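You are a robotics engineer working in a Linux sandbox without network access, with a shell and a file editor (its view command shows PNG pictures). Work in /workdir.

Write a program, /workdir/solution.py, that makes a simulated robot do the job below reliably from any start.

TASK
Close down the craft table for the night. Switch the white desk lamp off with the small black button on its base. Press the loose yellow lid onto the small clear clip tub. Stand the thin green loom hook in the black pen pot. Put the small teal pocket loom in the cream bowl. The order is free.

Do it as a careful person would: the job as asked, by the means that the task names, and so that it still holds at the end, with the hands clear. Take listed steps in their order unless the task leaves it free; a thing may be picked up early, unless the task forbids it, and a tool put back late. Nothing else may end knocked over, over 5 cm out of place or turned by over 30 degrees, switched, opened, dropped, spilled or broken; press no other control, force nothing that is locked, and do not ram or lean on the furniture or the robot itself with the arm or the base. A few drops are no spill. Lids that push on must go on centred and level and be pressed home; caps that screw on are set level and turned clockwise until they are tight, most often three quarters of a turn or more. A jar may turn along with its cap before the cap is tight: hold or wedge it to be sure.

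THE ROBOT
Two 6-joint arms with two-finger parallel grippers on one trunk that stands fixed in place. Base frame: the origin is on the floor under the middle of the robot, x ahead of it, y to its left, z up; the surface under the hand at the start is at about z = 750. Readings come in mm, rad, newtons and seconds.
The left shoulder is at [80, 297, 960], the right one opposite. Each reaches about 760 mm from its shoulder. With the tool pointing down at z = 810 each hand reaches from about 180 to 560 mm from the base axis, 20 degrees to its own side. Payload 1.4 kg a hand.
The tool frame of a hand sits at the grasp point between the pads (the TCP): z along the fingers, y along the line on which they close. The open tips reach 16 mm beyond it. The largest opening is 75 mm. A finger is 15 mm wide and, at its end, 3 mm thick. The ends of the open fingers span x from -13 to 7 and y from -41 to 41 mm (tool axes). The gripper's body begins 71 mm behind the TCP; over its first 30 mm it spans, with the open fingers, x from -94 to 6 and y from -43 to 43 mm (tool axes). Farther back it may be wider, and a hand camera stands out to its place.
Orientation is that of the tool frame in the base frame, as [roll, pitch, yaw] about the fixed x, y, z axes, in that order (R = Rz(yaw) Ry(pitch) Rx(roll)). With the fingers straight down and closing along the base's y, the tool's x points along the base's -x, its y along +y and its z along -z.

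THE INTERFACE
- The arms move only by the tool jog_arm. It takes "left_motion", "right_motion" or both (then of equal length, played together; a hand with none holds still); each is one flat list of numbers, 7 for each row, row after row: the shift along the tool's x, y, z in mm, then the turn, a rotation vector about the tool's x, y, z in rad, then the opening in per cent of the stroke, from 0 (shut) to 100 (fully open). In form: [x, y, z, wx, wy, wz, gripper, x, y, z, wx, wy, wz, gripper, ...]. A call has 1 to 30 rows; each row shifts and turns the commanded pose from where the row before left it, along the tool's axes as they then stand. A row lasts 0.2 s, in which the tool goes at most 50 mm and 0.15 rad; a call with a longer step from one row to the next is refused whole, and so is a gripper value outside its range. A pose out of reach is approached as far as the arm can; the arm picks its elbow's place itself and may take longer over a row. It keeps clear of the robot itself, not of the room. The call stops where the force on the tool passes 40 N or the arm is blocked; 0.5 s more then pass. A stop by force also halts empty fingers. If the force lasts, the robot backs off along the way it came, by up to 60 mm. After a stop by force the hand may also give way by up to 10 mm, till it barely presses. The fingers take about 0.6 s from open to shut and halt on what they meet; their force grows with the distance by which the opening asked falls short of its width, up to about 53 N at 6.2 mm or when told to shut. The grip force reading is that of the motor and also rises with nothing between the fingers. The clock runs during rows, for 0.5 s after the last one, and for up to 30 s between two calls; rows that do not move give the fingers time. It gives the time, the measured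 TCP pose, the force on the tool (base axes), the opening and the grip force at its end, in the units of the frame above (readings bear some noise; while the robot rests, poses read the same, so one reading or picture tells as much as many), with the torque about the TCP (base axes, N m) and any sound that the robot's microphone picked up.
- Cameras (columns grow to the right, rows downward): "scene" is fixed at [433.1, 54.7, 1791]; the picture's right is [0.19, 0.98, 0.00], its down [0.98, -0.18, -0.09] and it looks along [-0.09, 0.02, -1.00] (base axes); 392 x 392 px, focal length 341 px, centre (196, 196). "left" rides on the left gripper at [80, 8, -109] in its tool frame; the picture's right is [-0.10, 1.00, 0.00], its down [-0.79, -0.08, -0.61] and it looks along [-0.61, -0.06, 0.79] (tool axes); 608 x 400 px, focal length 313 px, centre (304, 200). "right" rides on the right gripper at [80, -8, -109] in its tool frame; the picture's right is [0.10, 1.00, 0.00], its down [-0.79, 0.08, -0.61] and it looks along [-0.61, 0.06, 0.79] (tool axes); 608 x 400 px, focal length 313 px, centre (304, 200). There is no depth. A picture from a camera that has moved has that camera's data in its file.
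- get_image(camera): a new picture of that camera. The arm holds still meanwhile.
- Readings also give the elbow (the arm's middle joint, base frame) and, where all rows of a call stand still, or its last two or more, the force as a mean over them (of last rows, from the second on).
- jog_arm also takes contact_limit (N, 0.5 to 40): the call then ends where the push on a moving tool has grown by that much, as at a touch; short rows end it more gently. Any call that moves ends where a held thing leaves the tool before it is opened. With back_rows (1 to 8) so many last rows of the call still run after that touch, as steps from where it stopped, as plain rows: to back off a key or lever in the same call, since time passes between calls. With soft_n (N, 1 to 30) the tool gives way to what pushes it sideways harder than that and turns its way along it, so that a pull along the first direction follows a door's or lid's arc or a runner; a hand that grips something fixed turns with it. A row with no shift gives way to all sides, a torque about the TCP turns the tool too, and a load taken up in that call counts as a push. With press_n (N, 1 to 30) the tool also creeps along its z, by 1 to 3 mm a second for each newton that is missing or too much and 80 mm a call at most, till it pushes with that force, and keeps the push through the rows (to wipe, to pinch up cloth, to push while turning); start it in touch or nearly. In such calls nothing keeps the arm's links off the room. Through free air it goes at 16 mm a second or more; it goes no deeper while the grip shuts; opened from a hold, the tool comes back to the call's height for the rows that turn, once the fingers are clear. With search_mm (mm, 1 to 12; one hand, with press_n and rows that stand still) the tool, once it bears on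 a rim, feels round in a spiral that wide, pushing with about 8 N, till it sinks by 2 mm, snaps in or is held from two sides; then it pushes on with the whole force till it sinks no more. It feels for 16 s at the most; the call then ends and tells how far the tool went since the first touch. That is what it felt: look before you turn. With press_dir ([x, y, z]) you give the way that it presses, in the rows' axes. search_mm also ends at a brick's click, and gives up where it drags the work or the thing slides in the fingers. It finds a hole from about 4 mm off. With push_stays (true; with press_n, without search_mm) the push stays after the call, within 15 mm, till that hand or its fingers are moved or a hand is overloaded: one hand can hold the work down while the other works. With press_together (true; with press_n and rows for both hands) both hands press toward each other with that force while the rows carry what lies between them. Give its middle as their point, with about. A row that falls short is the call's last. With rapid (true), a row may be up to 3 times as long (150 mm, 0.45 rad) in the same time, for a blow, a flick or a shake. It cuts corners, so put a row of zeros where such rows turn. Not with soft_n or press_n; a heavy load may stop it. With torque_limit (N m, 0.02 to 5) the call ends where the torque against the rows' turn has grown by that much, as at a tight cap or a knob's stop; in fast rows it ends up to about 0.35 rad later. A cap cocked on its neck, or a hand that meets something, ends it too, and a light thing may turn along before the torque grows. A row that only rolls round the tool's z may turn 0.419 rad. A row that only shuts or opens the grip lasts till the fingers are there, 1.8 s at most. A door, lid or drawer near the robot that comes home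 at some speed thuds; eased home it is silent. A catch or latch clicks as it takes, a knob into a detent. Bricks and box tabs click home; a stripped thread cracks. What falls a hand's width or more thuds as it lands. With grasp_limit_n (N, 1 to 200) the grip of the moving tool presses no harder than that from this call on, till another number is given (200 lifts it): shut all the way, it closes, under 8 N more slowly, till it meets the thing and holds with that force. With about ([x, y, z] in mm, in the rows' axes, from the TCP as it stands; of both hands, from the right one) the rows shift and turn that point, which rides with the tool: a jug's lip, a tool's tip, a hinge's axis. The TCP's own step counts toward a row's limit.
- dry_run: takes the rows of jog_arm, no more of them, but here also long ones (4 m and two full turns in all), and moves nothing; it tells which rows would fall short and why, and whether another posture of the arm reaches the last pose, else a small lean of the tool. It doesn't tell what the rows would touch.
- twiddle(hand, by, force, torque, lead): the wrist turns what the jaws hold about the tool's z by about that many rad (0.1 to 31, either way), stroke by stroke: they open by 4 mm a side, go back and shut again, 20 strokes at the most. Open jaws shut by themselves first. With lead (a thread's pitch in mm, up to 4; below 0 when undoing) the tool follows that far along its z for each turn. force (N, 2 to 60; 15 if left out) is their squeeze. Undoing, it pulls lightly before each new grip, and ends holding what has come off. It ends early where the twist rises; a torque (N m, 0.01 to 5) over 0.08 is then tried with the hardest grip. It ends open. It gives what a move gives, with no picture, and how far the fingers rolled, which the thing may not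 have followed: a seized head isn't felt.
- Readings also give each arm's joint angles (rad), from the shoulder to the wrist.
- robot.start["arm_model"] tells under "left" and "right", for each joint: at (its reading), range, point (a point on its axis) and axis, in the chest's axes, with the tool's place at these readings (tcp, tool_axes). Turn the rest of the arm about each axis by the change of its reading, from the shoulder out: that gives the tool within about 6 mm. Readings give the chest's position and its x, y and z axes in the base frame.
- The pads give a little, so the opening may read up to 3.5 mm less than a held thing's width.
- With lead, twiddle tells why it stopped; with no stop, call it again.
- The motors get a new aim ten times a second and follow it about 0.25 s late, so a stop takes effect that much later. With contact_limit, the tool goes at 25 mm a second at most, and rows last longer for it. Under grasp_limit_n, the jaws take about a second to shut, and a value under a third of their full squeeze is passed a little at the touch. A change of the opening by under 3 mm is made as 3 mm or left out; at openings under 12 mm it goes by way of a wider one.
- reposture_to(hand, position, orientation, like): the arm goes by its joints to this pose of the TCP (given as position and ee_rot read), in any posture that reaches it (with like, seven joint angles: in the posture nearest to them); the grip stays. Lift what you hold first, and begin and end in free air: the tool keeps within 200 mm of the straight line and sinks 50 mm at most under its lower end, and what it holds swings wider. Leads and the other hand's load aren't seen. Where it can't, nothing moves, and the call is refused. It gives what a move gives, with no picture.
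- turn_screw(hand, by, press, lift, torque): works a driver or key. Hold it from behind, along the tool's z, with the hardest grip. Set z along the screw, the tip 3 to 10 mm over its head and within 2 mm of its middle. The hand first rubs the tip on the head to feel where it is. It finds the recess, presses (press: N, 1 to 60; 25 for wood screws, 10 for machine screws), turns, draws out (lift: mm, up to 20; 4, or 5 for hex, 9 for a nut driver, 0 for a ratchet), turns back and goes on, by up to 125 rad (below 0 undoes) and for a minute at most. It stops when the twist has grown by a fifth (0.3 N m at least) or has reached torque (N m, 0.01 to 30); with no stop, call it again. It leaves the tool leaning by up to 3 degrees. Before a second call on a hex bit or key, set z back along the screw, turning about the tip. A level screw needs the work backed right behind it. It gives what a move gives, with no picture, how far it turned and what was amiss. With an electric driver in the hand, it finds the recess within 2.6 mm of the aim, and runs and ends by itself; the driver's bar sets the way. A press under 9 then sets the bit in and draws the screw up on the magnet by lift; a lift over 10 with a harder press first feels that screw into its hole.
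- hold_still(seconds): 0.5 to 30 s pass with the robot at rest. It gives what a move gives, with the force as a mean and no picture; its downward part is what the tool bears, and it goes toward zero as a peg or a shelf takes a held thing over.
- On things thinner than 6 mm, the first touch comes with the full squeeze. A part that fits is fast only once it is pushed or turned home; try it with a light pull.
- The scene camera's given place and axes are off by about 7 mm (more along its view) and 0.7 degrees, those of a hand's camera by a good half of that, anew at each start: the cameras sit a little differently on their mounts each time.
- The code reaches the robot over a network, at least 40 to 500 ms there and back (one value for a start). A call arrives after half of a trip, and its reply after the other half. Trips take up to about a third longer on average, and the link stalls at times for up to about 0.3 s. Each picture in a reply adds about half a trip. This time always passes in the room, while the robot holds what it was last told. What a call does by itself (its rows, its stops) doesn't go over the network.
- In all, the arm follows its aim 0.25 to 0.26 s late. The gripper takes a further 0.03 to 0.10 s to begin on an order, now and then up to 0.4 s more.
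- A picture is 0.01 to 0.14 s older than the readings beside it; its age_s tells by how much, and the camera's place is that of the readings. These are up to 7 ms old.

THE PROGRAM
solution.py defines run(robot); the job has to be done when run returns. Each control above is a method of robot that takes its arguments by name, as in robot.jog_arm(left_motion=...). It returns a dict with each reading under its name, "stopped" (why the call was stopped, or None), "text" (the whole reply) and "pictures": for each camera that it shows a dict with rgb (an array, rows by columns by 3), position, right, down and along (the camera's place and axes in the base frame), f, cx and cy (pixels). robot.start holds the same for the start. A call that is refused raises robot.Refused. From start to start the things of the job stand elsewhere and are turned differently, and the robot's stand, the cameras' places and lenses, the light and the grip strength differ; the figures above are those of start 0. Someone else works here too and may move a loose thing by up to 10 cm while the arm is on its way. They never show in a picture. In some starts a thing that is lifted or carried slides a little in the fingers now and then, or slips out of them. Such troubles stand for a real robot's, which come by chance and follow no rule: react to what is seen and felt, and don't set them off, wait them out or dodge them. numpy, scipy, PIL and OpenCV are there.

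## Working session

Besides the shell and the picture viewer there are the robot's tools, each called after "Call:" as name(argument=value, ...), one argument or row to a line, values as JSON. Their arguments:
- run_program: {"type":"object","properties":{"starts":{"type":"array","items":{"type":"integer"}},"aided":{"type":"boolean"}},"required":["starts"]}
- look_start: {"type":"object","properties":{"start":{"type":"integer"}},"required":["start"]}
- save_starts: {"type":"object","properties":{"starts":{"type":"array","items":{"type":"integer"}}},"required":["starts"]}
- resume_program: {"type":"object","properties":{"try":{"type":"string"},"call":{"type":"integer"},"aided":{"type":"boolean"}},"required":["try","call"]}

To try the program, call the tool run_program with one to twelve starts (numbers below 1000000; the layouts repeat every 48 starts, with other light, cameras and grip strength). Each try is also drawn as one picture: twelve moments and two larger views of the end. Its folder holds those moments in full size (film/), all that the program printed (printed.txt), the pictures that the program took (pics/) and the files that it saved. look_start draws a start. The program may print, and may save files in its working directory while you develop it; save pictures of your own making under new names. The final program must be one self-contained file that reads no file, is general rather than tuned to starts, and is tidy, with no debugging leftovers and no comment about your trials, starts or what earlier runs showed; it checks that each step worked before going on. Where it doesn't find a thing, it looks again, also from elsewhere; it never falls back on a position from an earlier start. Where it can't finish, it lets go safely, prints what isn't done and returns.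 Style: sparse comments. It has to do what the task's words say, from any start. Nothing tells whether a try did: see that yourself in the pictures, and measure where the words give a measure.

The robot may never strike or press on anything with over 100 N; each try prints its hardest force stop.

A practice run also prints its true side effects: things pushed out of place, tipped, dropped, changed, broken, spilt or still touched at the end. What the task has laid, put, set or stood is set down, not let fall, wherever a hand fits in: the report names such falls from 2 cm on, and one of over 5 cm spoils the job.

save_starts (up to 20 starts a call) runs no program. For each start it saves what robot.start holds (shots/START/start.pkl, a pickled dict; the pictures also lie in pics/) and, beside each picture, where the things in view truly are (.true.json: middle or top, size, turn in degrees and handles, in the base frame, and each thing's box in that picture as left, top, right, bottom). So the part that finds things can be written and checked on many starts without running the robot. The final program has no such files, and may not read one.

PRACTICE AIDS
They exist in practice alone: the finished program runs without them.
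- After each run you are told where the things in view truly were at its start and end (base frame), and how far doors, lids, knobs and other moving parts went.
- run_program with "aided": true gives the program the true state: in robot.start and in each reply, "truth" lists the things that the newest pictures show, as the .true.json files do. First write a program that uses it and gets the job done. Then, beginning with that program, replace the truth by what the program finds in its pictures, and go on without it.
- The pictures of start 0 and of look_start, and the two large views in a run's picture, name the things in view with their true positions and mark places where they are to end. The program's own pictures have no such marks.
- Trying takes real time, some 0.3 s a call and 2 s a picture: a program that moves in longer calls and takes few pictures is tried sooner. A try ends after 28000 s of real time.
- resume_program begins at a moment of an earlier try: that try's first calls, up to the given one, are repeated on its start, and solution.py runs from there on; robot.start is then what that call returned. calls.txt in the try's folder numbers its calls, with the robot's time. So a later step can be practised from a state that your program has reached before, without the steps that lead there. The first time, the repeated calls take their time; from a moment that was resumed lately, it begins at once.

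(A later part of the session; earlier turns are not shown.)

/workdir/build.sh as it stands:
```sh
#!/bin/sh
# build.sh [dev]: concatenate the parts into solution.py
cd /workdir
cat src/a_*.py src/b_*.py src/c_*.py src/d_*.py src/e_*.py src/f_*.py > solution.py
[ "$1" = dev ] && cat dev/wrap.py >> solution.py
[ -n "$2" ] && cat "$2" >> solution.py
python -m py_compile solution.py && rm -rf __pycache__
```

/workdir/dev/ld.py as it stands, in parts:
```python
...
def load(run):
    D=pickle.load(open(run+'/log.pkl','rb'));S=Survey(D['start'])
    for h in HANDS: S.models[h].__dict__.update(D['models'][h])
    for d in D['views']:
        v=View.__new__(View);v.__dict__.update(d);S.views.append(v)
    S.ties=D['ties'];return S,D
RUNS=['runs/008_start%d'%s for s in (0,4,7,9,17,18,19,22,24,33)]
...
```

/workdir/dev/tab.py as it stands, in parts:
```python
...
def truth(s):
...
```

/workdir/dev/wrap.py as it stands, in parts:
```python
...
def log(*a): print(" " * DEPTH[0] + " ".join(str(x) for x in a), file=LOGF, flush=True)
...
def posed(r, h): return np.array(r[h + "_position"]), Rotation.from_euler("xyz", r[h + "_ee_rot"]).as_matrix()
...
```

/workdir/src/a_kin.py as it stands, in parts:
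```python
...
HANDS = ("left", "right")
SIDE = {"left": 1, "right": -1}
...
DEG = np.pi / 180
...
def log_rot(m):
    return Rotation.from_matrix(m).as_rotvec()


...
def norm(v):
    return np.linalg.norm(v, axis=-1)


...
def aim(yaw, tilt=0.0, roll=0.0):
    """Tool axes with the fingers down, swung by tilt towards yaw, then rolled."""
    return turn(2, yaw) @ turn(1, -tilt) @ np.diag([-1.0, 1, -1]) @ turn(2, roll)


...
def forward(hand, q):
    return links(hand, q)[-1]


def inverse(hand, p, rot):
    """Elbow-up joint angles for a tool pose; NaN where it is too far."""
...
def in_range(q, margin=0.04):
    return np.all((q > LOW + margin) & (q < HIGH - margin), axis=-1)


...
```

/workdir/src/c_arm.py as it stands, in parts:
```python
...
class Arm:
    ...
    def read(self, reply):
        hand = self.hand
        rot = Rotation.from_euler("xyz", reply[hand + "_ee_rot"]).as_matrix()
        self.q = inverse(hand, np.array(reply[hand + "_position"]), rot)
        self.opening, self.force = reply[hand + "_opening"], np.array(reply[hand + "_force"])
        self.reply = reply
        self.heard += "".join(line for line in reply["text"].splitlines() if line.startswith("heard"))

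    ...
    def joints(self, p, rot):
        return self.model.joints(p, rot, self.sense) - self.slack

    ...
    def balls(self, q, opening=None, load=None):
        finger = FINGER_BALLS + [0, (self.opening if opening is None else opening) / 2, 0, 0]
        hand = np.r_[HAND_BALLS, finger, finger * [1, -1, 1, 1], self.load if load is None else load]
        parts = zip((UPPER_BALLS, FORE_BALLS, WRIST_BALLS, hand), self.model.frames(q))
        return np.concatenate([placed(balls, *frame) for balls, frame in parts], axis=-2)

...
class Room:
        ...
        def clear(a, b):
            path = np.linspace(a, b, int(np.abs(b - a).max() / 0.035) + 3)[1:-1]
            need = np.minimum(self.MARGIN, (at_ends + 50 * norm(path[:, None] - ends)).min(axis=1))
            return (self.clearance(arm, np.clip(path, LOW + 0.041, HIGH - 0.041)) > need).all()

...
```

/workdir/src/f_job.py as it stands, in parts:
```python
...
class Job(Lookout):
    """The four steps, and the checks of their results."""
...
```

View /workdir/dev/m.png

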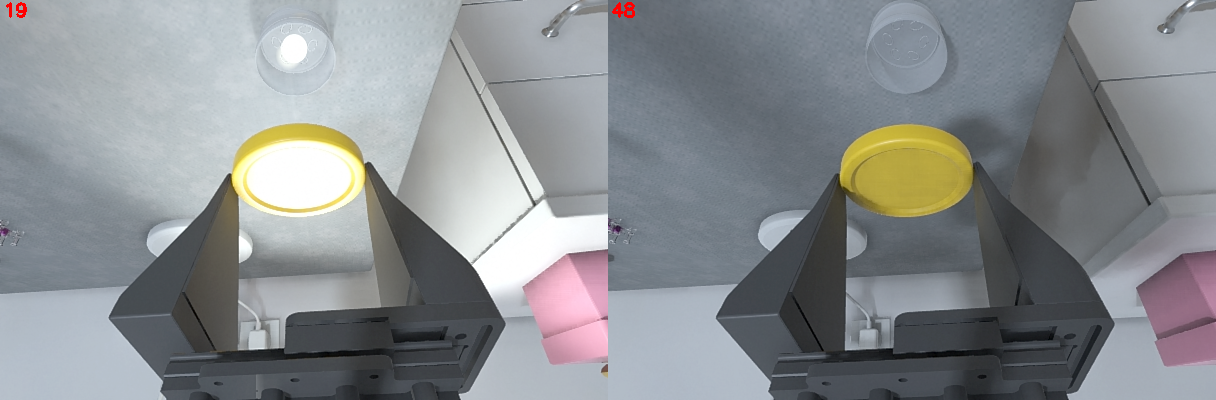

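```bash
cd /workdir; cat > dev/x_body.py <<'E'

def run(robot):
    import re
    job = Job(robot); out = []
    arm = job.arms["right"]; room = job.room; room.boxes.clear()
    p0, r0 = posed(robot.start, "right")
    for y in (-12, -200):
      for yaw, tilt in ((0, 0), (0, -25), (90, 0), (45, 0), (-45, 0), (-90, 0), (90, 25), (90, -25), (0, 25)):
        for z in (766, 800, 850, 900):
            rot = aim(yaw * DEG, tilt * DEG)
            p = np.array([290., y, z]); q = inverse("right", p, rot)
            if not in_range(q, 0): continue
            rows = [[*((p - p0) @ r0), *log_rot(r0.T @ rot), 35]] + [[*(np.array([-5., 0, 0]) @ rot), 0, 0, 0, 35]] * 29
            t = robot.dry_run(right_motion=np.ravel(rows).tolist())["text"]
            m = re.search(r"row (\d+): ([^;]*);", t)
            if not m: log(y, yaw, tilt, z, "none", t[:100]); continue
            k = int(m.group(1)); pp = p - [5 * (k - 1), 0, 0]; q = inverse("right", pp, rot)
            b = arm.balls(q, 26); outside = np.maximum(room.FIXED[:, :3] - b[:, None, :3], b[:, None, :3] - room.FIXED[:, 3:])
            g = norm(np.maximum(outside, 0)) - b[:, 3:]
            i = np.unravel_index(g.argmin(), g.shape)
            log(y, yaw, tilt, z, "x", pp[0], m.group(2)[:40], "gap %.0f" % g.min(), "ball", i[0], "box", i[1])
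E
./build.sh dev dev/x_body.py; sed -n 1,110p src/b_calib.py
```

```text
# ---------------------------------------------------------------- calibration

FINGER_TIP = np.array([5.3, 39.5, 16.0])
CORNERS = np.array([c for c in itertools.product((-1.0, 0, 1), repeat=3) if any(c)])
CORNERS = 1.1 * unit(CORNERS)


class ArmModel:
    """Where a hand and its camera truly are for given joint readings."""

    # joint zeros, sag, play, base shift, base lean, camera shift, camera turn
    SIGMA = np.r_[[3 * DEG] * 6, [0.4 * DEG] * 3, [0.08 * DEG] * 6, [15.0] * 3, [0.5 * DEG] * 2,
                  [5.0] * 3, [0.5 * DEG] * 3]
    USUAL = np.r_[[0.0] * 6, 0.25, 0.15, 0.5, 0.1, [0.02] * 5, [0.0] * 11] * DEG

    def __init__(self, hand, start):
        self.hand = hand
        rot = Rotation.from_euler("xyz", start[hand + "_ee_rot"]).as_matrix()
        place, axes = camera_pose(start["pictures"][hand])
        self.mount = rot.T @ (place - start[hand + "_position"]), rot.T @ axes
        self.theta = self.USUAL.copy()
        self.tips = []

    @staticmethod
    def bend(q, sense, theta):
        fore = q[..., 1] + q[..., 2] - np.pi / 2
        wrist = np.cos(fore + q[..., 3]) * (0.55 + 0.45 * np.sin(q[..., 4]))
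        elbow = 0.3 * wrist + np.cos(fore - 0.24)
        lift = 0.4 * elbow + 0.7 * np.sin(q[..., 1])
        sag = theta[..., 6:9] * np.stack([lift, elbow, wrist], axis=-1)
        return theta[..., :6] + sag @ np.eye(6)[1:4] - theta[..., 9:15] * sense

    def base(self, theta):
        return shoulder(self.hand) + theta[..., 15:18], turn(0, theta[..., 18]) @ turn(1, theta[..., 19])

    def frames(self, q, sense=0.0, theta=None):
        theta = self.theta if theta is None else theta
        origin, lean = self.base(theta)
        return [(origin + apply(lean, p - shoulder(self.hand)), lean @ rot)
                for p, rot in links(self.hand, q + self.bend(q, sense, theta))]

    def tool(self, q, sense=0.0, theta=None):
        return self.frames(q, sense, theta)[-1]

    def eye(self, theta=None):
        """The camera's place and axes in the tool frame."""
        theta = self.theta if theta is None else theta
        twist = turn(0, theta[..., 23]) @ turn(1, theta[..., 24]) @ turn(2, theta[..., 25])
        return self.mount[0] + theta[..., 20:23], twist @ self.mount[1]

    def camera(self, q, sense=0.0, theta=None):
        (p, rot), (place, axes) = self.tool(q, sense, theta), self.eye(theta)
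        return p + apply(rot, place), rot @ axes

    def joints(self, p, rot, sense=0.0):
        """The readings at which the tool truly has this pose."""
        origin, lean = self.base(self.theta)
        true = inverse(self.hand, shoulder(self.hand) + (p - origin) @ lean, lean.T @ rot)
        return true - self.bend(true - self.theta[:6], sense, self.theta)

    def tip_misfit(self, theta):
        place, axes = self.eye(theta)
        out = [np.zeros(theta.shape[:-1] + (0,))]
        for tip, ray in self.tips:
            seen = apply(np.swapaxes(axes, -1, -2), tip - place)
            out.append((seen[..., :2] / seen[..., 2:] - ray[:2]) / 0.0015)
        return np.concatenate(out, axis=-1)


def camera_pose(picture):
    axes = np.array([picture["right"], picture["down"], picture["along"]]).T
    return np.array(picture["position"], float), Rotation.from_matrix(axes).as_matrix()


class View:
    """One picture with the pose of its camera."""

    def __init__(self, picture, hand=None, q=None, sense=None):
        self.rgb, self.hand, self.q, self.sense = picture["rgb"], hand, q, sense
        self.f, self.centre = picture["f"], np.array([picture["cx"], picture["cy"]]) - 0.5
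        self.place, self.axes = camera_pose(picture)
        self.size = self.rgb.shape[1::-1]
        self.free = np.ones(self.rgb.shape[:2], np.uint8)
        self.slack = np.zeros(6)
        self.ties = 0

    def project(self, points):
        local = (points - self.place) @ self.axes
        return local[..., :2] / np.maximum(local[..., 2:], 1.0) * self.f + self.centre

    def local_rays(self, pixels):
        flat = (pixels - self.centre) / self.f
        return np.concatenate([flat, np.ones_like(flat[..., :1])], axis=-1)

    def rays(self, pixels):
        return self.local_rays(pixels) @ self.axes.T

    def on_plane(self, pixels, z):
        rays = self.rays(pixels)
        return self.place + rays * (z - self.place[2]) / np.minimum(rays[..., 2:], -0.02)

    def sees(self, points):
        return sample(self.free, self.project(points)) > 0.5

    def hide(self, points, grow):
        hull = cv2.convexHull(np.clip(self.project(points), -5000, 5000).astype(np.int32))
        cv2.fillConvexPoly(self.free, hull, 0)
        cv2.polylines(self.free, [hull], True, 0, 2 * grow)
```

Call:
run_program(
  starts=[3],
)

```text
start 3: the program ran to its end; ended at 10 s after 66 calls; force stops 0; side effects: none; picture: runs/012_start3/film.png
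truly, at the start (base frame, mm): desk lamp switch middle [720.0, 34.0, 772.0], slid to -0.0 (shut 0.0, open 2.0); clip tub middle [330.0, 194.0, 765.0], turned 122.0 degrees; spare loom hook middle [206.0, 19.0, 753.0], turned 91.0 degrees; pen pot top [326.0, 14.0, 754.0], turned -135.0 degrees; pocket loom middle [458.0, 22.0, 761.0], turned -9.0 degrees; sorting bowl top [249.0, -147.0, 757.0], turned -148.0 degrees; pencil middle [335.0, -17.0, 839.0], turned 106.0 degrees; pen middle [305.0, -5.0, 825.0], turned 47.0 degrees; pencil middle [317.0, 45.0, 839.0], turned -73.0 degrees; pen middle [298.0, 20.0, 825.0], turned -15.0 degrees; pen middle [353.0, 6.0, 825.0], turned 161.0 degrees; marker pen middle [339.0, 24.0, 821.0], turned -28.0 degrees; pen pot middle [326.0, 14.0, 799.0], turned -135.0 degrees; sorting bowl middle [249.0, -147.0, 769.0], turned -148.0 degrees; C-clip middle [324.0, 182.0, 755.0], turned -172.0 degrees; C-clip middle [317.0, 194.0, 755.0], turned -64.0 degrees
truly, at the end (base frame, mm): desk lamp switch middle [720.0, 34.0, 772.0], slid to -0.0 (shut 0.0, open 2.0); clip tub middle [330.0, 194.0, 765.0], turned 122.0 degrees; spare loom hook middle [206.0, 19.0, 753.0], turned 91.0 degrees; pen pot top [326.0, 14.0, 754.0], turned -135.0 degrees; pocket loom middle [458.0, 22.0, 761.0], turned -9.0 degrees; sorting bowl top [249.0, -147.0, 757.0], turned -148.0 degrees; pencil middle [335.0, -17.0, 839.0], turned 106.0 degrees; pen middle [305.0, -5.0, 825.0], turned 47.0 degrees; pencil middle [317.0, 45.0, 839.0], turned -73.0 degrees; pen middle [298.0, 20.0, 825.0], turned -15.0 degrees; pen middle [353.0, 6.0, 825.0], turned 161.0 degrees; marker pen middle [339.0, 24.0, 821.0], turned -28.0 degrees; pen pot middle [326.0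, 14.0, 799.0], turned -135.0 degrees; sorting bowl middle [249.0, -147.0, 769.0], turned -148.0 degrees; C-clip middle [324.0, 182.0, 755.0], turned -172.0 degrees; C-clip middle [317.0, 194.0, 755.0], turned -64.0 degrees
truly, parts that move: desk lamp switch slides from 0 (shut) to 2 (open) mm: -0 at the start, -0 to -0 on the way, -0 at the end
```

```bash
cd /workdir; cat runs/012_start3/log.txt | sed 's/the arm would meet the //' | cut -c1-70 | paste - - | column -t -s$'\t'; sed -n 110,326p src/b_calib.py
```

```text
    def hide_balls(self, balls):
        for ball in balls:
            depth = (ball[:3] - self.place) @ self.axes[:, 2]
            if depth > 1.5 * ball[3]:
                self.hide(ball[:3] + ball[3] * CORNERS, 3)

    def from_above(self, image, box, step, z=TABLE):
        """The image laid onto a level plane (columns along x, rows along y), and where it counts."""
        x0, y0, x1, y1 = box
        size = int((x1 - x0) / step), int((y1 - y0) / step)
        lens = np.array([[self.f, 0, self.centre[0]], [0, self.f, self.centre[1]], [0, 0, 1]])
        warp = lens @ self.axes.T @ np.c_[np.eye(3)[:, :2] * step, [x0, y0, z] - self.place]
        flags = cv2.INTER_LINEAR | cv2.WARP_INVERSE_MAP
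        flat = cv2.warpPerspective(image, warp, size, flags=flags, borderMode=cv2.BORDER_REPLICATE)
        valid = cv2.warpPerspective(self.free, warp, size, flags=cv2.WARP_INVERSE_MAP) > 0
        depth = warp[2, 0] * np.arange(size[0]) + warp[2, 1] * np.arange(size[1])[:, None] + warp[2, 2]
        return flat, valid & (depth > 20), depth

    def grain(self, box):
        """Band-passed top view of the bare table."""
        soft = blur(self.rgb, 2.0)
        colour = soft / (soft.sum(axis=2, keepdims=True) + 30)
        usual = np.median(colour[::6, ::6][self.free[::6, ::6] > 0], axis=0)
        dark = soft.sum(axis=2) < 0.3 * np.median(soft.sum(axis=2)[self.free > 0])
        tinted = ((norm(colour - usual) > 0.04) | dark).astype(np.float32)
        gray = np.log(blur(self.rgb.mean(axis=2), np.clip(130 / (self.place[2] - TABLE), 0.3, 1.2)) + 10)
        flat, valid, depth = self.from_above(np.dstack([gray, tinted]), box, 1.0)
        band = blur(flat[..., 0], 1.2) - blur(flat[..., 0], 5.0)
        bad = ~valid | (flat[..., 1] > 0.5) | (np.abs(band) > 0.055) | (depth > 480)
        good = cv2.dilate(bad.astype(np.uint8), np.ones((9, 9), np.uint8)) == 0
        return band * good, good


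def blur(image, sigma):
    return cv2.GaussianBlur(image.astype(np.float32), (0, 0), float(sigma))


def sample(image, pixels):
    """Bilinear values at pixels; 0 outside the image."""
    at = np.nan_to_num(np.clip(pixels, -9, 9999)).reshape(1, -1, 2).astype(np.float32)
    parts = [cv2.remap(np.asarray(image, np.float32), at[:, i:i + 30000], None, cv2.INTER_LINEAR)[0]
             for i in range(0, at.shape[1], 30000)]
    return np.concatenate(parts).reshape(pixels.shape[:-1] + image.shape[2:])


def vertex(a, b, c):
    """Offset of the top of a parabola through three values."""
    return 0.5 * (a - c) / np.minimum(a - 2 * b + c, -1e-9)


def match_grain(first, second, reach, half=20):
    """Pairs of places at which two top views show the same patch of table."""
    (a, good_a), (b, good_b) = first, second
    cover = cv2.blur((good_a & good_b).astype(np.float32), (2 * half, 2 * half))
    edge = half + reach
    spots = np.argwhere(cover[edge:-edge:12, edge:-edge:12] > 0.8) * 12 + edge
    pairs = []
    for y, x in spots[np.linspace(0, len(spots) - 1, min(len(spots), 70)).astype(int)]:
        window = b[y - edge:y + edge + 1, x - edge:x + edge + 1]
        fit = cv2.matchTemplate(window, a[y - half:y + half + 1, x - half:x + half + 1], cv2.TM_CCORR_NORMED)
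        j, i = np.unravel_index(fit[1:-1, 1:-1].argmax(), (2 * reach - 1,) * 2)
        if fit[j + 1, i + 1] > 0.33 and fit[j + 1, i + 1] >= fit[j:j + 3, i:i + 3].max():
            dx, dy = i + vertex(*fit[j + 1, i:i + 3]), j + vertex(*fit[j:j + 3, i + 1])
            pairs.append([x, y, x + dx + 1 - reach, y + dy + 1 - reach])
    if len(pairs) < 10:
        return None
    pairs = np.array(pairs, np.float32)
    warp, agree = cv2.estimateAffine2D(pairs[:, :2].copy(), pairs[:, 2:].copy(), ransacReprojThreshold=1.5)
    if warp is None or agree.sum() < 9 or np.abs(warp[:, :2] - np.eye(2)).max() > 0.2:
        return None
    pairs = pairs[agree[:, 0] > 0]
    return pairs if norm(np.ptp(pairs[:, :2], axis=0)) > 55 else None


def find_tip(gray, guess):
    """Pixel of the end of a finger that points up in the picture."""
    x0, y0 = int(guess[0]) - 28, int(guess[1]) - 32
    big = cv2.resize(gray[y0:y0 + 72, x0:x0 + 56], None, fx=4, fy=4, interpolation=cv2.INTER_CUBIC)
    dark, lit = np.percentile(big[-40:], 15), np.median(big[:60])
    for _ in range(2):
        count, labels = cv2.connectedComponents((big < (dark + lit) / 2).astype(np.uint8))
        if count < 2:
            return None
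        ys, xs = np.nonzero(labels == 1 + np.bincount(labels[-1], minlength=count)[1:].argmax())
        top = ys.min()
        x = int(xs[ys < top + 8].mean())
        if not (16 <= top < 250 and 12 <= x < 212):
            return None
        dark, lit = big[top + 16:top + 28, x - 6:x + 6].mean(), np.median(big[top - 16:top - 8, x - 12:x + 12])
    cap = xs[ys < top + 10]
    if lit < 1.3 * dark or not 16 < np.ptp(cap) < 48:
        return None
    top = np.mean([ys[xs == int(cap.mean()) + d].min() for d in range(-3, 4)])
    return np.array([x0 + (cap.mean() + 0.5) / 4, y0 + top / 4]) - 0.5


class Survey:
    """All hand pictures, tied together by the table's grain, and the arm models that fit them."""

    SLACK = 0.1 * DEG
    BOX = np.array([140, -700, 900, 700])

    def __init__(self, start):
        self.models = {hand: ArmModel(hand, start) for hand in HANDS}
        self.views, self.ties = [], []
        self.grid = np.array([[x, y, TABLE] for x in range(150, 900, 20) for y in range(-690, 700, 20)])

    def footprint(self, view):
        return view.sees(self.grid) & ((self.grid - view.place) @ view.axes[:, 2] < 480)

    def add(self, view):
        view.cover = self.footprint(view)
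        self.views.append(view)
        if self.tie(len(self.views) - 1):
            self.adjust()

    def tie(self, i):
        view = self.views[i]
        if view.cover.sum() < 12:
            return False
        seen = self.grid[view.cover, :2]
        box = np.r_[seen.min(axis=0) - 70, seen.max(axis=0) + 70]
        own, found = view.grain(box), False
        done = {a + b - i for a, b, _, _ in self.ties if i in (a, b)} | {i}
        for hand, wanted in ((view.hand, 4), (OTHER[view.hand], 2)):
            shared = [((v.cover & view.cover).sum(), j) for j, v in enumerate(self.views)
                      if v.hand == hand and j not in done]
            known = sum({self.views[a].hand, self.views[b].hand} == {hand, view.hand} for a, b, _, _ in self.ties)
            for cells, j in sorted(shared, reverse=True)[:wanted]:
                other = self.views[j]
                pairs = match_grain(own, other.grain(box), 14 if known > 8 else 48) if cells >= 12 else None
                if pairs is not None:
                    a, b = (np.c_[pairs[:, k:k + 2] + box[:2], np.full(len(pairs), TABLE)] for k in (0, 2))
                    self.ties.append((i, j, view.local_rays(view.project(a)), other.local_rays(other.project(b))))
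                    view.ties, other.ties, found = view.ties + 1, other.ties + 1, True
        return found

    def retie(self):
        """Match everything anew, now that the pictures are nearly in place."""
        for i, view in enumerate(self.views):
            view.cover = self.footprint(view)
            kept = [tie for tie in self.ties if tie[0] != i]
            for _, j, _, _ in (tie for tie in self.ties if tie[0] == i):
                view.ties, self.views[j].ties = view.ties - 1, self.views[j].ties - 1
            self.ties = kept
            self.tie(i)
        self.adjust()

    def find_fingers(self, hand):
        """Pin the camera to the open fingers, which stand still in all its pictures."""
        model, views = self.models[hand], [v for v in self.views if v.hand == hand]
        gray = np.percentile([v.rgb.mean(axis=2) for v in views], 60, axis=0).astype(np.float32)
        place, axes = model.eye()
        model.tips = []
        for tip in FINGER_TIP * [1, -1, 1], FINGER_TIP:
            local = (tip - place) @ axes
            pixel = find_tip(gray, local[:2] / local[2] * views[0].f + views[0].centre)
            if pixel is not None:
                model.tips.append((tip, views[0].local_rays(pixel)))

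    def place_views(self):
        """Set the camera poses; give their derivatives by model terms and joint slack."""
        terms = len(ArmModel.SIGMA)
        slope = np.zeros((6 * len(self.views), 2 * terms + 6 * len(self.views)))
        nudge = 1e-3 * np.r_[np.zeros((1, terms + 6)), np.diag(np.r_[ArmModel.SIGMA, [self.SLACK] * 6])]
        for i, view in enumerate(self.views):
            model, first = self.models[view.hand], HANDS.index(view.hand) * terms
            place, axes = model.camera(view.q + view.slack + nudge[:, terms:], view.sense, model.theta + nudge[:, :terms])
            view.place, view.axes = place[0], axes[0]
            change = 1e3 * np.hstack([place[1:] - place[0], log_rot(axes[1:] @ axes[0].T)]).T
            slope[6 * i:6 * i + 6, first:first + terms] = change[:, :terms]
            slope[6 * i:6 * i + 6, 2 * terms + 6 * i:2 * terms + 6 * i + 6] = change[:, terms:]
        return slope

    def tie_terms(self, i, j, rays_a, rays_b):
        """Misfit of matched rays on the table and its derivative by both camera poses."""
        spots, slopes, heights = [], [], []
        for view, rays in (self.views[i], rays_a), (self.views[j], rays_b):
            rays, height = rays @ view.axes.T, view.place[2] - TABLE
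            arm = rays * (-height / rays[:, 2:])
            drop = np.eye(3)[:2] - (arm[:, :2] / arm[:, 2:])[:, :, None] * UP
            spots.append(view.place[:2] + arm[:, :2])
            slopes.append(np.concatenate([drop, np.cross(arm[:, None], drop)], axis=2))
            heights.append(height)
        misfit, slope = spots[0] - spots[1], np.concatenate([slopes[0], -slopes[1]], axis=2)
        slope[:, :, [2, 8]] -= misfit[:, :, None] / sum(heights)
        sigma = 0.0014 * sum(heights)
        return misfit / sigma, slope / sigma

    def adjust(self):
        terms, models = len(ArmModel.SIGMA), [self.models[hand] for hand in HANDS]
        for sweep in range(8):
            slope = self.place_views()
            normal, pull = np.zeros((len(slope),) * 2), np.zeros(len(slope))
            for i, j, rays_a, rays_b in self.ties:
                misfit, change = self.tie_terms(i, j, rays_a, rays_b)
                weight = 1 / (1 + (misfit ** 2).sum(axis=1) / (1 + 100 * 0.3 ** sweep))
                rows = np.r_[6 * i:6 * i + 6, 6 * j:6 * j + 6]
                weighted = (change * weight[:, None, None]).reshape(-1, 12).T
                normal[np.ix_(rows, rows)] += weighted @ change.reshape(-1, 12)
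                pull[rows] += weighted @ misfit.ravel()
            state = np.concatenate([(m.theta - m.USUAL) / m.SIGMA for m in models]
                                   + [v.slack / self.SLACK for v in self.views])
            normal, pull = slope.T @ normal @ slope + np.eye(len(state)), slope.T @ pull + state
            for k, model in enumerate(models):
                misfit = model.tip_misfit(model.theta + 1e-3 * np.r_[np.zeros((1, terms)), np.diag(model.SIGMA)])
                change, own = 1e3 * (misfit[1:] - misfit[0]), slice(k * terms, (k + 1) * terms)
                normal[own, own] += change @ change.T
                pull[own] += change @ misfit[0]
            step = np.linalg.solve(normal, pull)
            for k, model in enumerate(models):
                model.theta = model.theta - step[k * terms:(k + 1) * terms] * model.SIGMA
            for view, part in zip(self.views, step[2 * terms:].reshape(-1, 6)):
                view.slack = view.slack - part * self.SLACK
        self.place_views()
bash: column: command not found
```

```bash
cd /workdir; cat runs/012_start3/log.txt | sed 's/the arm would meet the //' | cut -c1-64 | paste - - 
```

```text
-12 0 0 766 x 165.0 robot's body gap 4 ball 19 box 0	-12 0 0 800 x 165.0 robot's body gap 5 ball 39 box 0
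-12 0 0 850 x 165.0 robot's body gap 5 ball 27 box 0	-12 0 0 900 none every row is in reach
-12 0 -25 766 x 150.0 robot's body gap 2 ball 52 box 0	-12 0 -25 800 x 170.0 robot's body gap 6 ball 27 box 0
-12 0 -25 850 x 170.0 robot's body gap 6 ball 27 box 0	-12 90 0 766 x 290.0 other arm gap 54 ball 0 box 0
-12 90 0 800 x 290.0 other arm gap 54 ball 0 box 0	-12 90 0 850 x 290.0 other arm gap 54 ball 0 box 0
-12 90 0 900 x 290.0 other arm gap 54 ball 0 box 0	-12 45 0 766 x 205.0 robot's body gap 8 ball 23 box 0
-12 45 0 800 x 265.0 other arm gap 54 ball 0 box 0	-12 45 0 850 x 290.0 other arm gap 54 ball 0 box 0
-12 45 0 900 x 290.0 other arm gap 54 ball 0 box 0	-12 -45 0 766 x 205.0 robot's body gap 8 ball 23 box 0
-12 -45 0 800 x 205.0 robot's body gap 26 ball 57 box 0	-12 -45 0 850 x 195.0 robot's body gap 24 ball 49 box 0
-12 -45 0 900 none every row is in reach	-12 90 25 766 x 220.0 robot's body gap 19 ball 19 box 0
-12 90 25 800 x 220.0 robot's body gap 24 ball 19 box 0	-12 90 25 850 x 205.0 robot's body gap 29 ball 36 box 0
-12 90 25 900 none every row is in reach	-12 90 -25 766 x 290.0 other arm gap 54 ball 0 box 0
-12 90 -25 800 x 290.0 other arm gap 54 ball 0 box 0	-12 90 -25 850 x 290.0 other arm gap 54 ball 0 box 0
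-12 0 25 766 x 290.0 robot's body gap -16 ball 23 box 0	-12 0 25 800 x 285.0 robot's body gap -6 ball 23 box 0
-12 0 25 850 x 170.0 robot's body gap 5 ball 33 box 0	-12 0 25 900 none every row is in reach
-200 0 0 766 x 180.0 robot's body gap 9 ball 23 box 0	-200 0 0 800 x 165.0 robot's body gap 4 ball 39 box 0
-200 0 0 850 x 165.0 robot's body gap 5 ball 27 box 0	-200 0 0 900 none every row is in reach
-200 0 -25 766 x 150.0 robot's body gap 2 ball 36 box 0	-200 0 -25 800 x 170.0 robot's body gap 6 ball 27 box 0
-200 0 -25 850 x 170.0 robot's body gap 6 ball 27 box 0	-200 0 -25 900 none every row is in reach
-200 90 0 766 x 220.0 robot's body gap 19 ball 13 box 0	-200 90 0 800 x 220.0 robot's body gap 26 ball 13 box 0
-200 90 0 850 x 205.0 robot's body gap 29 ball 32 box 0	-200 90 0 900 none every row is in reach
-200 45 0 766 x 205.0 robot's body gap 9 ball 23 box 0	-200 45 0 800 x 205.0 robot's body gap 26 ball 41 box 0
-200 45 0 850 x 195.0 robot's body gap 24 ball 33 box 0	-200 45 0 900 x 170.0 robot's body gap 26 ball 27 box 0
-200 -45 0 766 x 205.0 robot's body gap 9 ball 23 box 0	-200 -45 0 800 x 205.0 robot's body gap 26 ball 57 box 0
-200 -45 0 850 x 195.0 robot's body gap 24 ball 49 box 0	-200 -45 0 900 none every row is in reach
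-200 -90 0 766 x 220.0 robot's body gap 19 ball 17 box 0	-200 -90 0 800 x 220.0 robot's body gap 26 ball 17 box 0
-200 -90 0 850 x 205.0 robot's body gap 29 ball 48 box 0	-200 -90 0 900 x 185.0 robot's body gap 31 ball 43 box 0
-200 90 25 766 x 220.0 robot's body gap 19 ball 19 box 0	-200 90 25 800 x 220.0 robot's body gap 24 ball 19 box 0
-200 90 25 850 x 205.0 robot's body gap 29 ball 36 box 0	-200 90 25 900 none every row is in reach
-200 90 -25 766 x 220.0 robot's body gap 20 ball 13 box 0	-200 90 -25 800 x 220.0 robot's body gap 20 ball 13 box 0
-200 90 -25 850 x 220.0 robot's body gap 32 ball 13 box 0	-200 90 -25 900 none every row is in reach
-200 0 25 766 x 290.0 robot's body gap -16 ball 23 box 0	-200 0 25 800 x 285.0 robot's body gap -5 ball 23 box 0
-200 0 25 850 x 170.0 robot's body gap 4 ball 33 box 0	-200 0 25 900 none every row is in reach
```

```bash
cd /workdir; sed -n 285,330p runs/010_start3/log.txt | cut -c1-170 | grep -v measure; cat dev/pl.py; cat dev/tab.py | head -30
```

```text
 => False 16.8s
stand_hook() #117
 find(pot) #117
  inspect(pot, [333.17  13.57]) #117
   look(pot, [333.17  13.57]) #117
    mv#118 r t230 [304.   -6.8 984. ] F [4.4 5.4 3. ] o75.1 g0
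    pic 34 right ties 6 slack [ 0.2  0.2 -0.1  0.2  0.4  0.1]
    => [view] 5.0s
   look(pot, [333.17  13.57], [view]) #119
    mv#120 r t235 [345.8 -20.6 983.3] F [-6.  -6.8 -3.1] o75.1 g0
    pic 35 right ties 5 slack [-0.2 -0.4  0.1  0.7  0.5 -0.2]
    => [view] 6.2s
    => [332.82  12.91 346.48  22.02 344.21 -28.66 321.42  54.47] 0.0s
   => True 11.2s
 fetch(hook) #121
  find(hook) #121
   inspect(hook, [214.61  20.1 ]) #121
    look(hook, [214.61  20.1 ], []) #121
     mv#122 r t238 [218.9  19.3 945.3] F [0.3 0.1 1.4] o75.1 g0
     pic 36 right ties 6 slack [ 0.9  0.2 -0.1 -0.1  0.4 -0.8]
     => [view] 4.4s
     => [215.33 -45.64   1.59] 0.0s
    => True 4.4s
  fetch(hook, arr(24, 3)) #123
   => [right, Hold(hook [30.  0. 16.] tilt 0), R(z=[0. 0. 1.]), [[ 415. -169.  750.], R(z=[0. 0. 1.])]] 2.3s
  pick(right, Hold(hook [30.  0. 16.] tilt 0), R(z=[0. 0. 1.])) #123
   mv#124 r t245 [218.2 -14.5 883. ] F [-1.1 -1.7  0.2] o39.1 g0
   mv#125 r t246 [214.8 -15.5 833.2] F [-1.9 -1.9  3. ] o25.8 g0
   pic 37 right ties 0 slack [0. 0. 0. 0. 0. 0.]
    => [215.17 -45.13   1.59] 0.0s
   mv#127 r t248 [214.4 -14.8 782.2] F [-0.3  0.   3.8] o25.8 g0
   settle(right, [214.73 -15.13 781.  ], R(z=[ 0.  0. -1.]), 1.50) #127
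   mv#128 r t250 [214.7 -16.  769.3] F [0.2 0.2 2.2] o25.8 g0
   lower(right, [214.73 -15.13 766.  ], R(z=[ 0.  0. -1.])) #128
    mv#129 r t251 [214.9 -14.1 766.4] F [-0.6 -1.6  0.6] o25.8 g0
    => 0.36 0.9s
   set_grip(right, 0) #129
    mv#130 r t252 [215.  -14.  766.5] F [-1.3 -3.3  1.4] o4.8 g59
   mv#131 r t254 [214.9 -15.1 807.2] F [-0.5 -0.1 -2.3] o4.8 g59
  set_down(right, Hold(hook [30.  0. 16.] tilt 0), [ 415. -169.  750.], R(z=[0. 0. 1.])) #131
   mv#132 r t257 [151.6  44.  927.1] F [ 0.4 -0.9 -2.5] o4.8 g58
   mv#133 r t262 [ 330.8 -264.9 1031.9] F [-0.3  1.9 -0.2] o4.8 g59
   mv#134 r t266 [ 415.7 -139.7  807. ] F [-6.5 -2.8  0.3] o4.8 g59
# offline planner test on true positions
exec(open('dev/ld.py').read())
from tab import truth
class Rb: pass
for s in map(int,sys.argv[1:]):
    T=truth(s);rb=Rb();rb.start=pickle.load(open(f'shots/{s}/start.pkl','rb'));J=Job(rb)
    g=lambda n:np.array(T[n]['centre'][:2],float) if n in T else None
    b=g('desk lamp switch');FIX={4:dict(bowl=(716,-25)),17:dict(bowl=(677,-112),pot=(499,-74)),31:dict(bowl=(613,-128))}.get(s,{})
    ly={4:49,17:48,31:48,7:-41,18:-40,33:-40,35:-40}.get(s,5)*DEG
    if b is None: b=np.array([690,-300.])
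    J.note('lamp',np.r_[b,ly])
    lid=g('lid') if 'lid' in T else b+192*heading(ly+(180-25.4)*DEG)[:2]
    J.note('lid',np.r_[lid,0]);J.note('tub',np.r_[g('clip tub'),0])
    J.note('loom',np.r_[g('pocket loom'),T['pocket loom']['yaw']*DEG])
    J.note('bowl',np.r_[FIX.get('bowl',g('sorting bowl') if 'sorting bowl' in T else (350,-200)),0])
    y=T['spare loom hook']['yaw']*DEG;J.note('hook',np.r_[g('spare loom hook')-64*heading(y)[:2],y])
    c=np.array(FIX.get('pot',g('pen pot') if 'pen pot' in T else (250,-50)),float);y=T.get('pen pot',{'yaw':0})['yaw']*DEG
    J.note('pot',np.r_[c,c+16*heading(y+173*DEG)[:2],c+43*heading(y+61*DEG)[:2],c-43*heading(y+61*DEG)[:2]])
    o='%2d'%s;t=time.time()
    for k in 'lid','loom','hook':
        sp=np.array([[x,y,TABLE] for x in range(250,520,45) for y in range(-250,400,45)],float)
        ok=[all(norm(p[:2]-q[:2])>q[2]+(80 if k=='hook' else 60) for n,P in J.room.posts.items() if n!=k for q in P) for p in sp];sp=sp[ok]
        sp=sp[np.argsort(norm(sp[:,:2]-[380,0])+norm(sp[:,:2]-J.where[k][:2])/2)][:24]
        try:
            arm,hold,ax,stop=J.planner.fetch(k,sp)
            o+=' | %s %s x%.0f t%.0f '%(k,arm.hand[0],hold.p[0],np.degrees(np.arccos(-hold.rot[2,2])))
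            if stop is not None:
                o+='RELAY%s '%stop[0][:2];J.note(k,np.r_[stop[0][:2],bearing(stop[1][:,0])]);arm,hold,ax,stop=J.planner.fetch(k,None);o+='%s x%.0f t%.0f '%(arm.hand[0],hold.p[0],np.degrees(np.arccos(-hold.rot[2,2])))
            c,p,rot=J.planner.at_home(arm,hold);o+='c%.1f+%.1f z%.0f'%(J.planner.on_table(arm,hold,lying(k,J.where[k])).min(),c,p[2])
        except Trouble as e: o+=' | %s FAIL'%k
        del J.room.posts[k]
    try:
        arm,p,rot,pt=J.planner.poke(at_height(b,775),['lamp']);o+=' | btn %s t%.0f q%s'%(arm.hand[0],np.degrees(np.arccos(-rot[2,2])),arm.joints(p,rot)[[2,5]])
    except Trouble: o+=' btn FAIL'
    print(o,'%.0fs'%(time.time()-t),flush=True)
import json,pickle,numpy as np
def truth(s):
    T={}
    pens=[]
    for c in ['scene','left','right']:
        for t in json.load(open(f'shots/{s}/pics/000_{c}.true.json'))['things']:
            if 'centre' not in t: continue
            if t['name'] in('pen','pencil','marker pen'):
                if t['centre'] not in [p['centre'] for p in pens]: pens.append(t)
            else: T.setdefault(t['name'],t)
    T['pens']=pens
    return T
if __name__=='__main__':
  for s in range(36):
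    T=truth(s); d=pickle.load(open(f'shots/{s}/start.pkl','rb'))
    o=f'{s:2d} '
    for n in ['desk lamp switch','clip tub','lid','spare loom hook','pen pot','pocket loom','sorting bowl']:
        t=T.get(n)
        if t is None: o+=' '*14+'-|'; continue
        o+='%4d %4d %3d'%tuple(t['centre'])+(' %4d'%t['yaw'] if n in('spare loom hook','pocket loom') else '')+'|'
    o+=' '.join(k for k in T if k not in ['desk lamp switch','clip tub','lid','spare loom hook','pen pot','pocket loom','sorting bowl','pens'])
    print(o,len(T['pens']))
  for s in range(36):
    T=truth(s); d=pickle.load(open(f'shots/{s}/start.pkl','rb'))
    p=d['pictures']
    print(s,d['left_position'],d['right_position'],p['scene']['position'],p['scene']['f'],p['scene']['rgb'].shape,p['left']['f'],p['left']['rgb'].shape,d['chest position'],[T[n]['size'] for n in ['clip tub','lid','spare loom hook','pen pot','pocket loom','sorting bowl'] if n in T] if s%6==0 else '')
```

```bash
cd /workdir; cat > dev/q2.py <<'E'
exec(open('dev/ld.py').read())
from tab import truth
o=[]
for s in range(36):
    T=truth(s)
    r=[]
    for n in 'spare loom hook','pocket loom','lid','clip tub','pen pot','sorting bowl':
        t=T.get(n)
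        if t and t['centre'][0]<262: r.append('%s %d,%d y%d'%(n[-4:],*t['centre'][:2],t.get('yaw',0)))
    if r: print(s,' | '.join(r))
for run in RUNS+glob.glob('runs/010*'):
    S,D=load(run)
    o=''
    for h in HANDS:
        p=np.array([215,SIDE[h]*60,766.]);q=S.models[h].joints(p,aim(0));o+=str(forward(h,q)[0]-p)
    print(run[5:],o)
E
python dev/q2.py
```

```text
0  pot 231,38 y-31
1 hook 244,306 y-166
3 hook 206,19 y91 | bowl 249,-147 y-148
5 hook 251,245 y74
6 hook 240,103 y51 |  pot 226,-80 y-151
7  pot 255,-108 y-134
8  pot 256,-162 y-141
9 hook 242,212 y-162
13 hook 234,129 y-118 |  pot 245,-121 y163
14 hook 236,131 y-120 |  pot 214,-101 y-166
15 hook 227,279 y-11 |  pot 256,-20 y21
16  pot 250,71 y-83
18 bowl 206,-470 y11
19  pot 240,-72 y93
20 hook 238,254 y141
21  pot 252,98 y-164
22  pot 221,2 y85
23 hook 234,318 y15
24 hook 219,363 y-18 |  pot 258,157 y54
25  pot 254,-6 y178
26  pot 217,80 y172 | bowl 232,-95 y131
28 hook 244,260 y66 |  pot 219,-40 y53
30 hook 239,208 y-148
32  pot 229,57 y-10
008_start0 [-6.4 -9.7  2.8][-2.1 -9.8  1.5]
008_start4 [  3.7 -10.2   3.1][3.8 7.4 2. ]
008_start7 [-5.   5.1  2.2][-3.1 -0.3  1. ]
008_start9 [-3.9 -9.6  3.2][-0.4 -4.8  1.5]
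008_start17 [-0.8  5.6  1.4][-3.5  9.9  2.7]
008_start18 [ -1.3 -10.9   4.3][1.6 2.3 1.8]
008_start19 [-6.  -0.8  1.7][-4.1 -6.7  1.9]
008_start22 [-3.3 -8.2  3.1][-1.4 -1.6  3.3]
008_start24 [1.8 3.  1.7][-2.  11.5  3. ]
008_start33 [-2.8 -8.1  2.7][-0.2 -4.3  1.2]
010_start7 [-5.3  5.1  1.6][-4.  -0.4  1.1]
010_start4 [ 3.5 -9.9  2.2][2.7 6.4 2.4]
010_start2 [  0.5 -13.7   3.7][ 2.3 -0.1  1.6]
010_start3 [-5.9  6.4  1.4][-5.9 -0.7  2.1]
010_start9 [-3.7 -9.5  2.5][-1.  -5.7  2.5]
010_start1 [-0.8 19.4 -0. ][-12.4  15.5   4.1]
```

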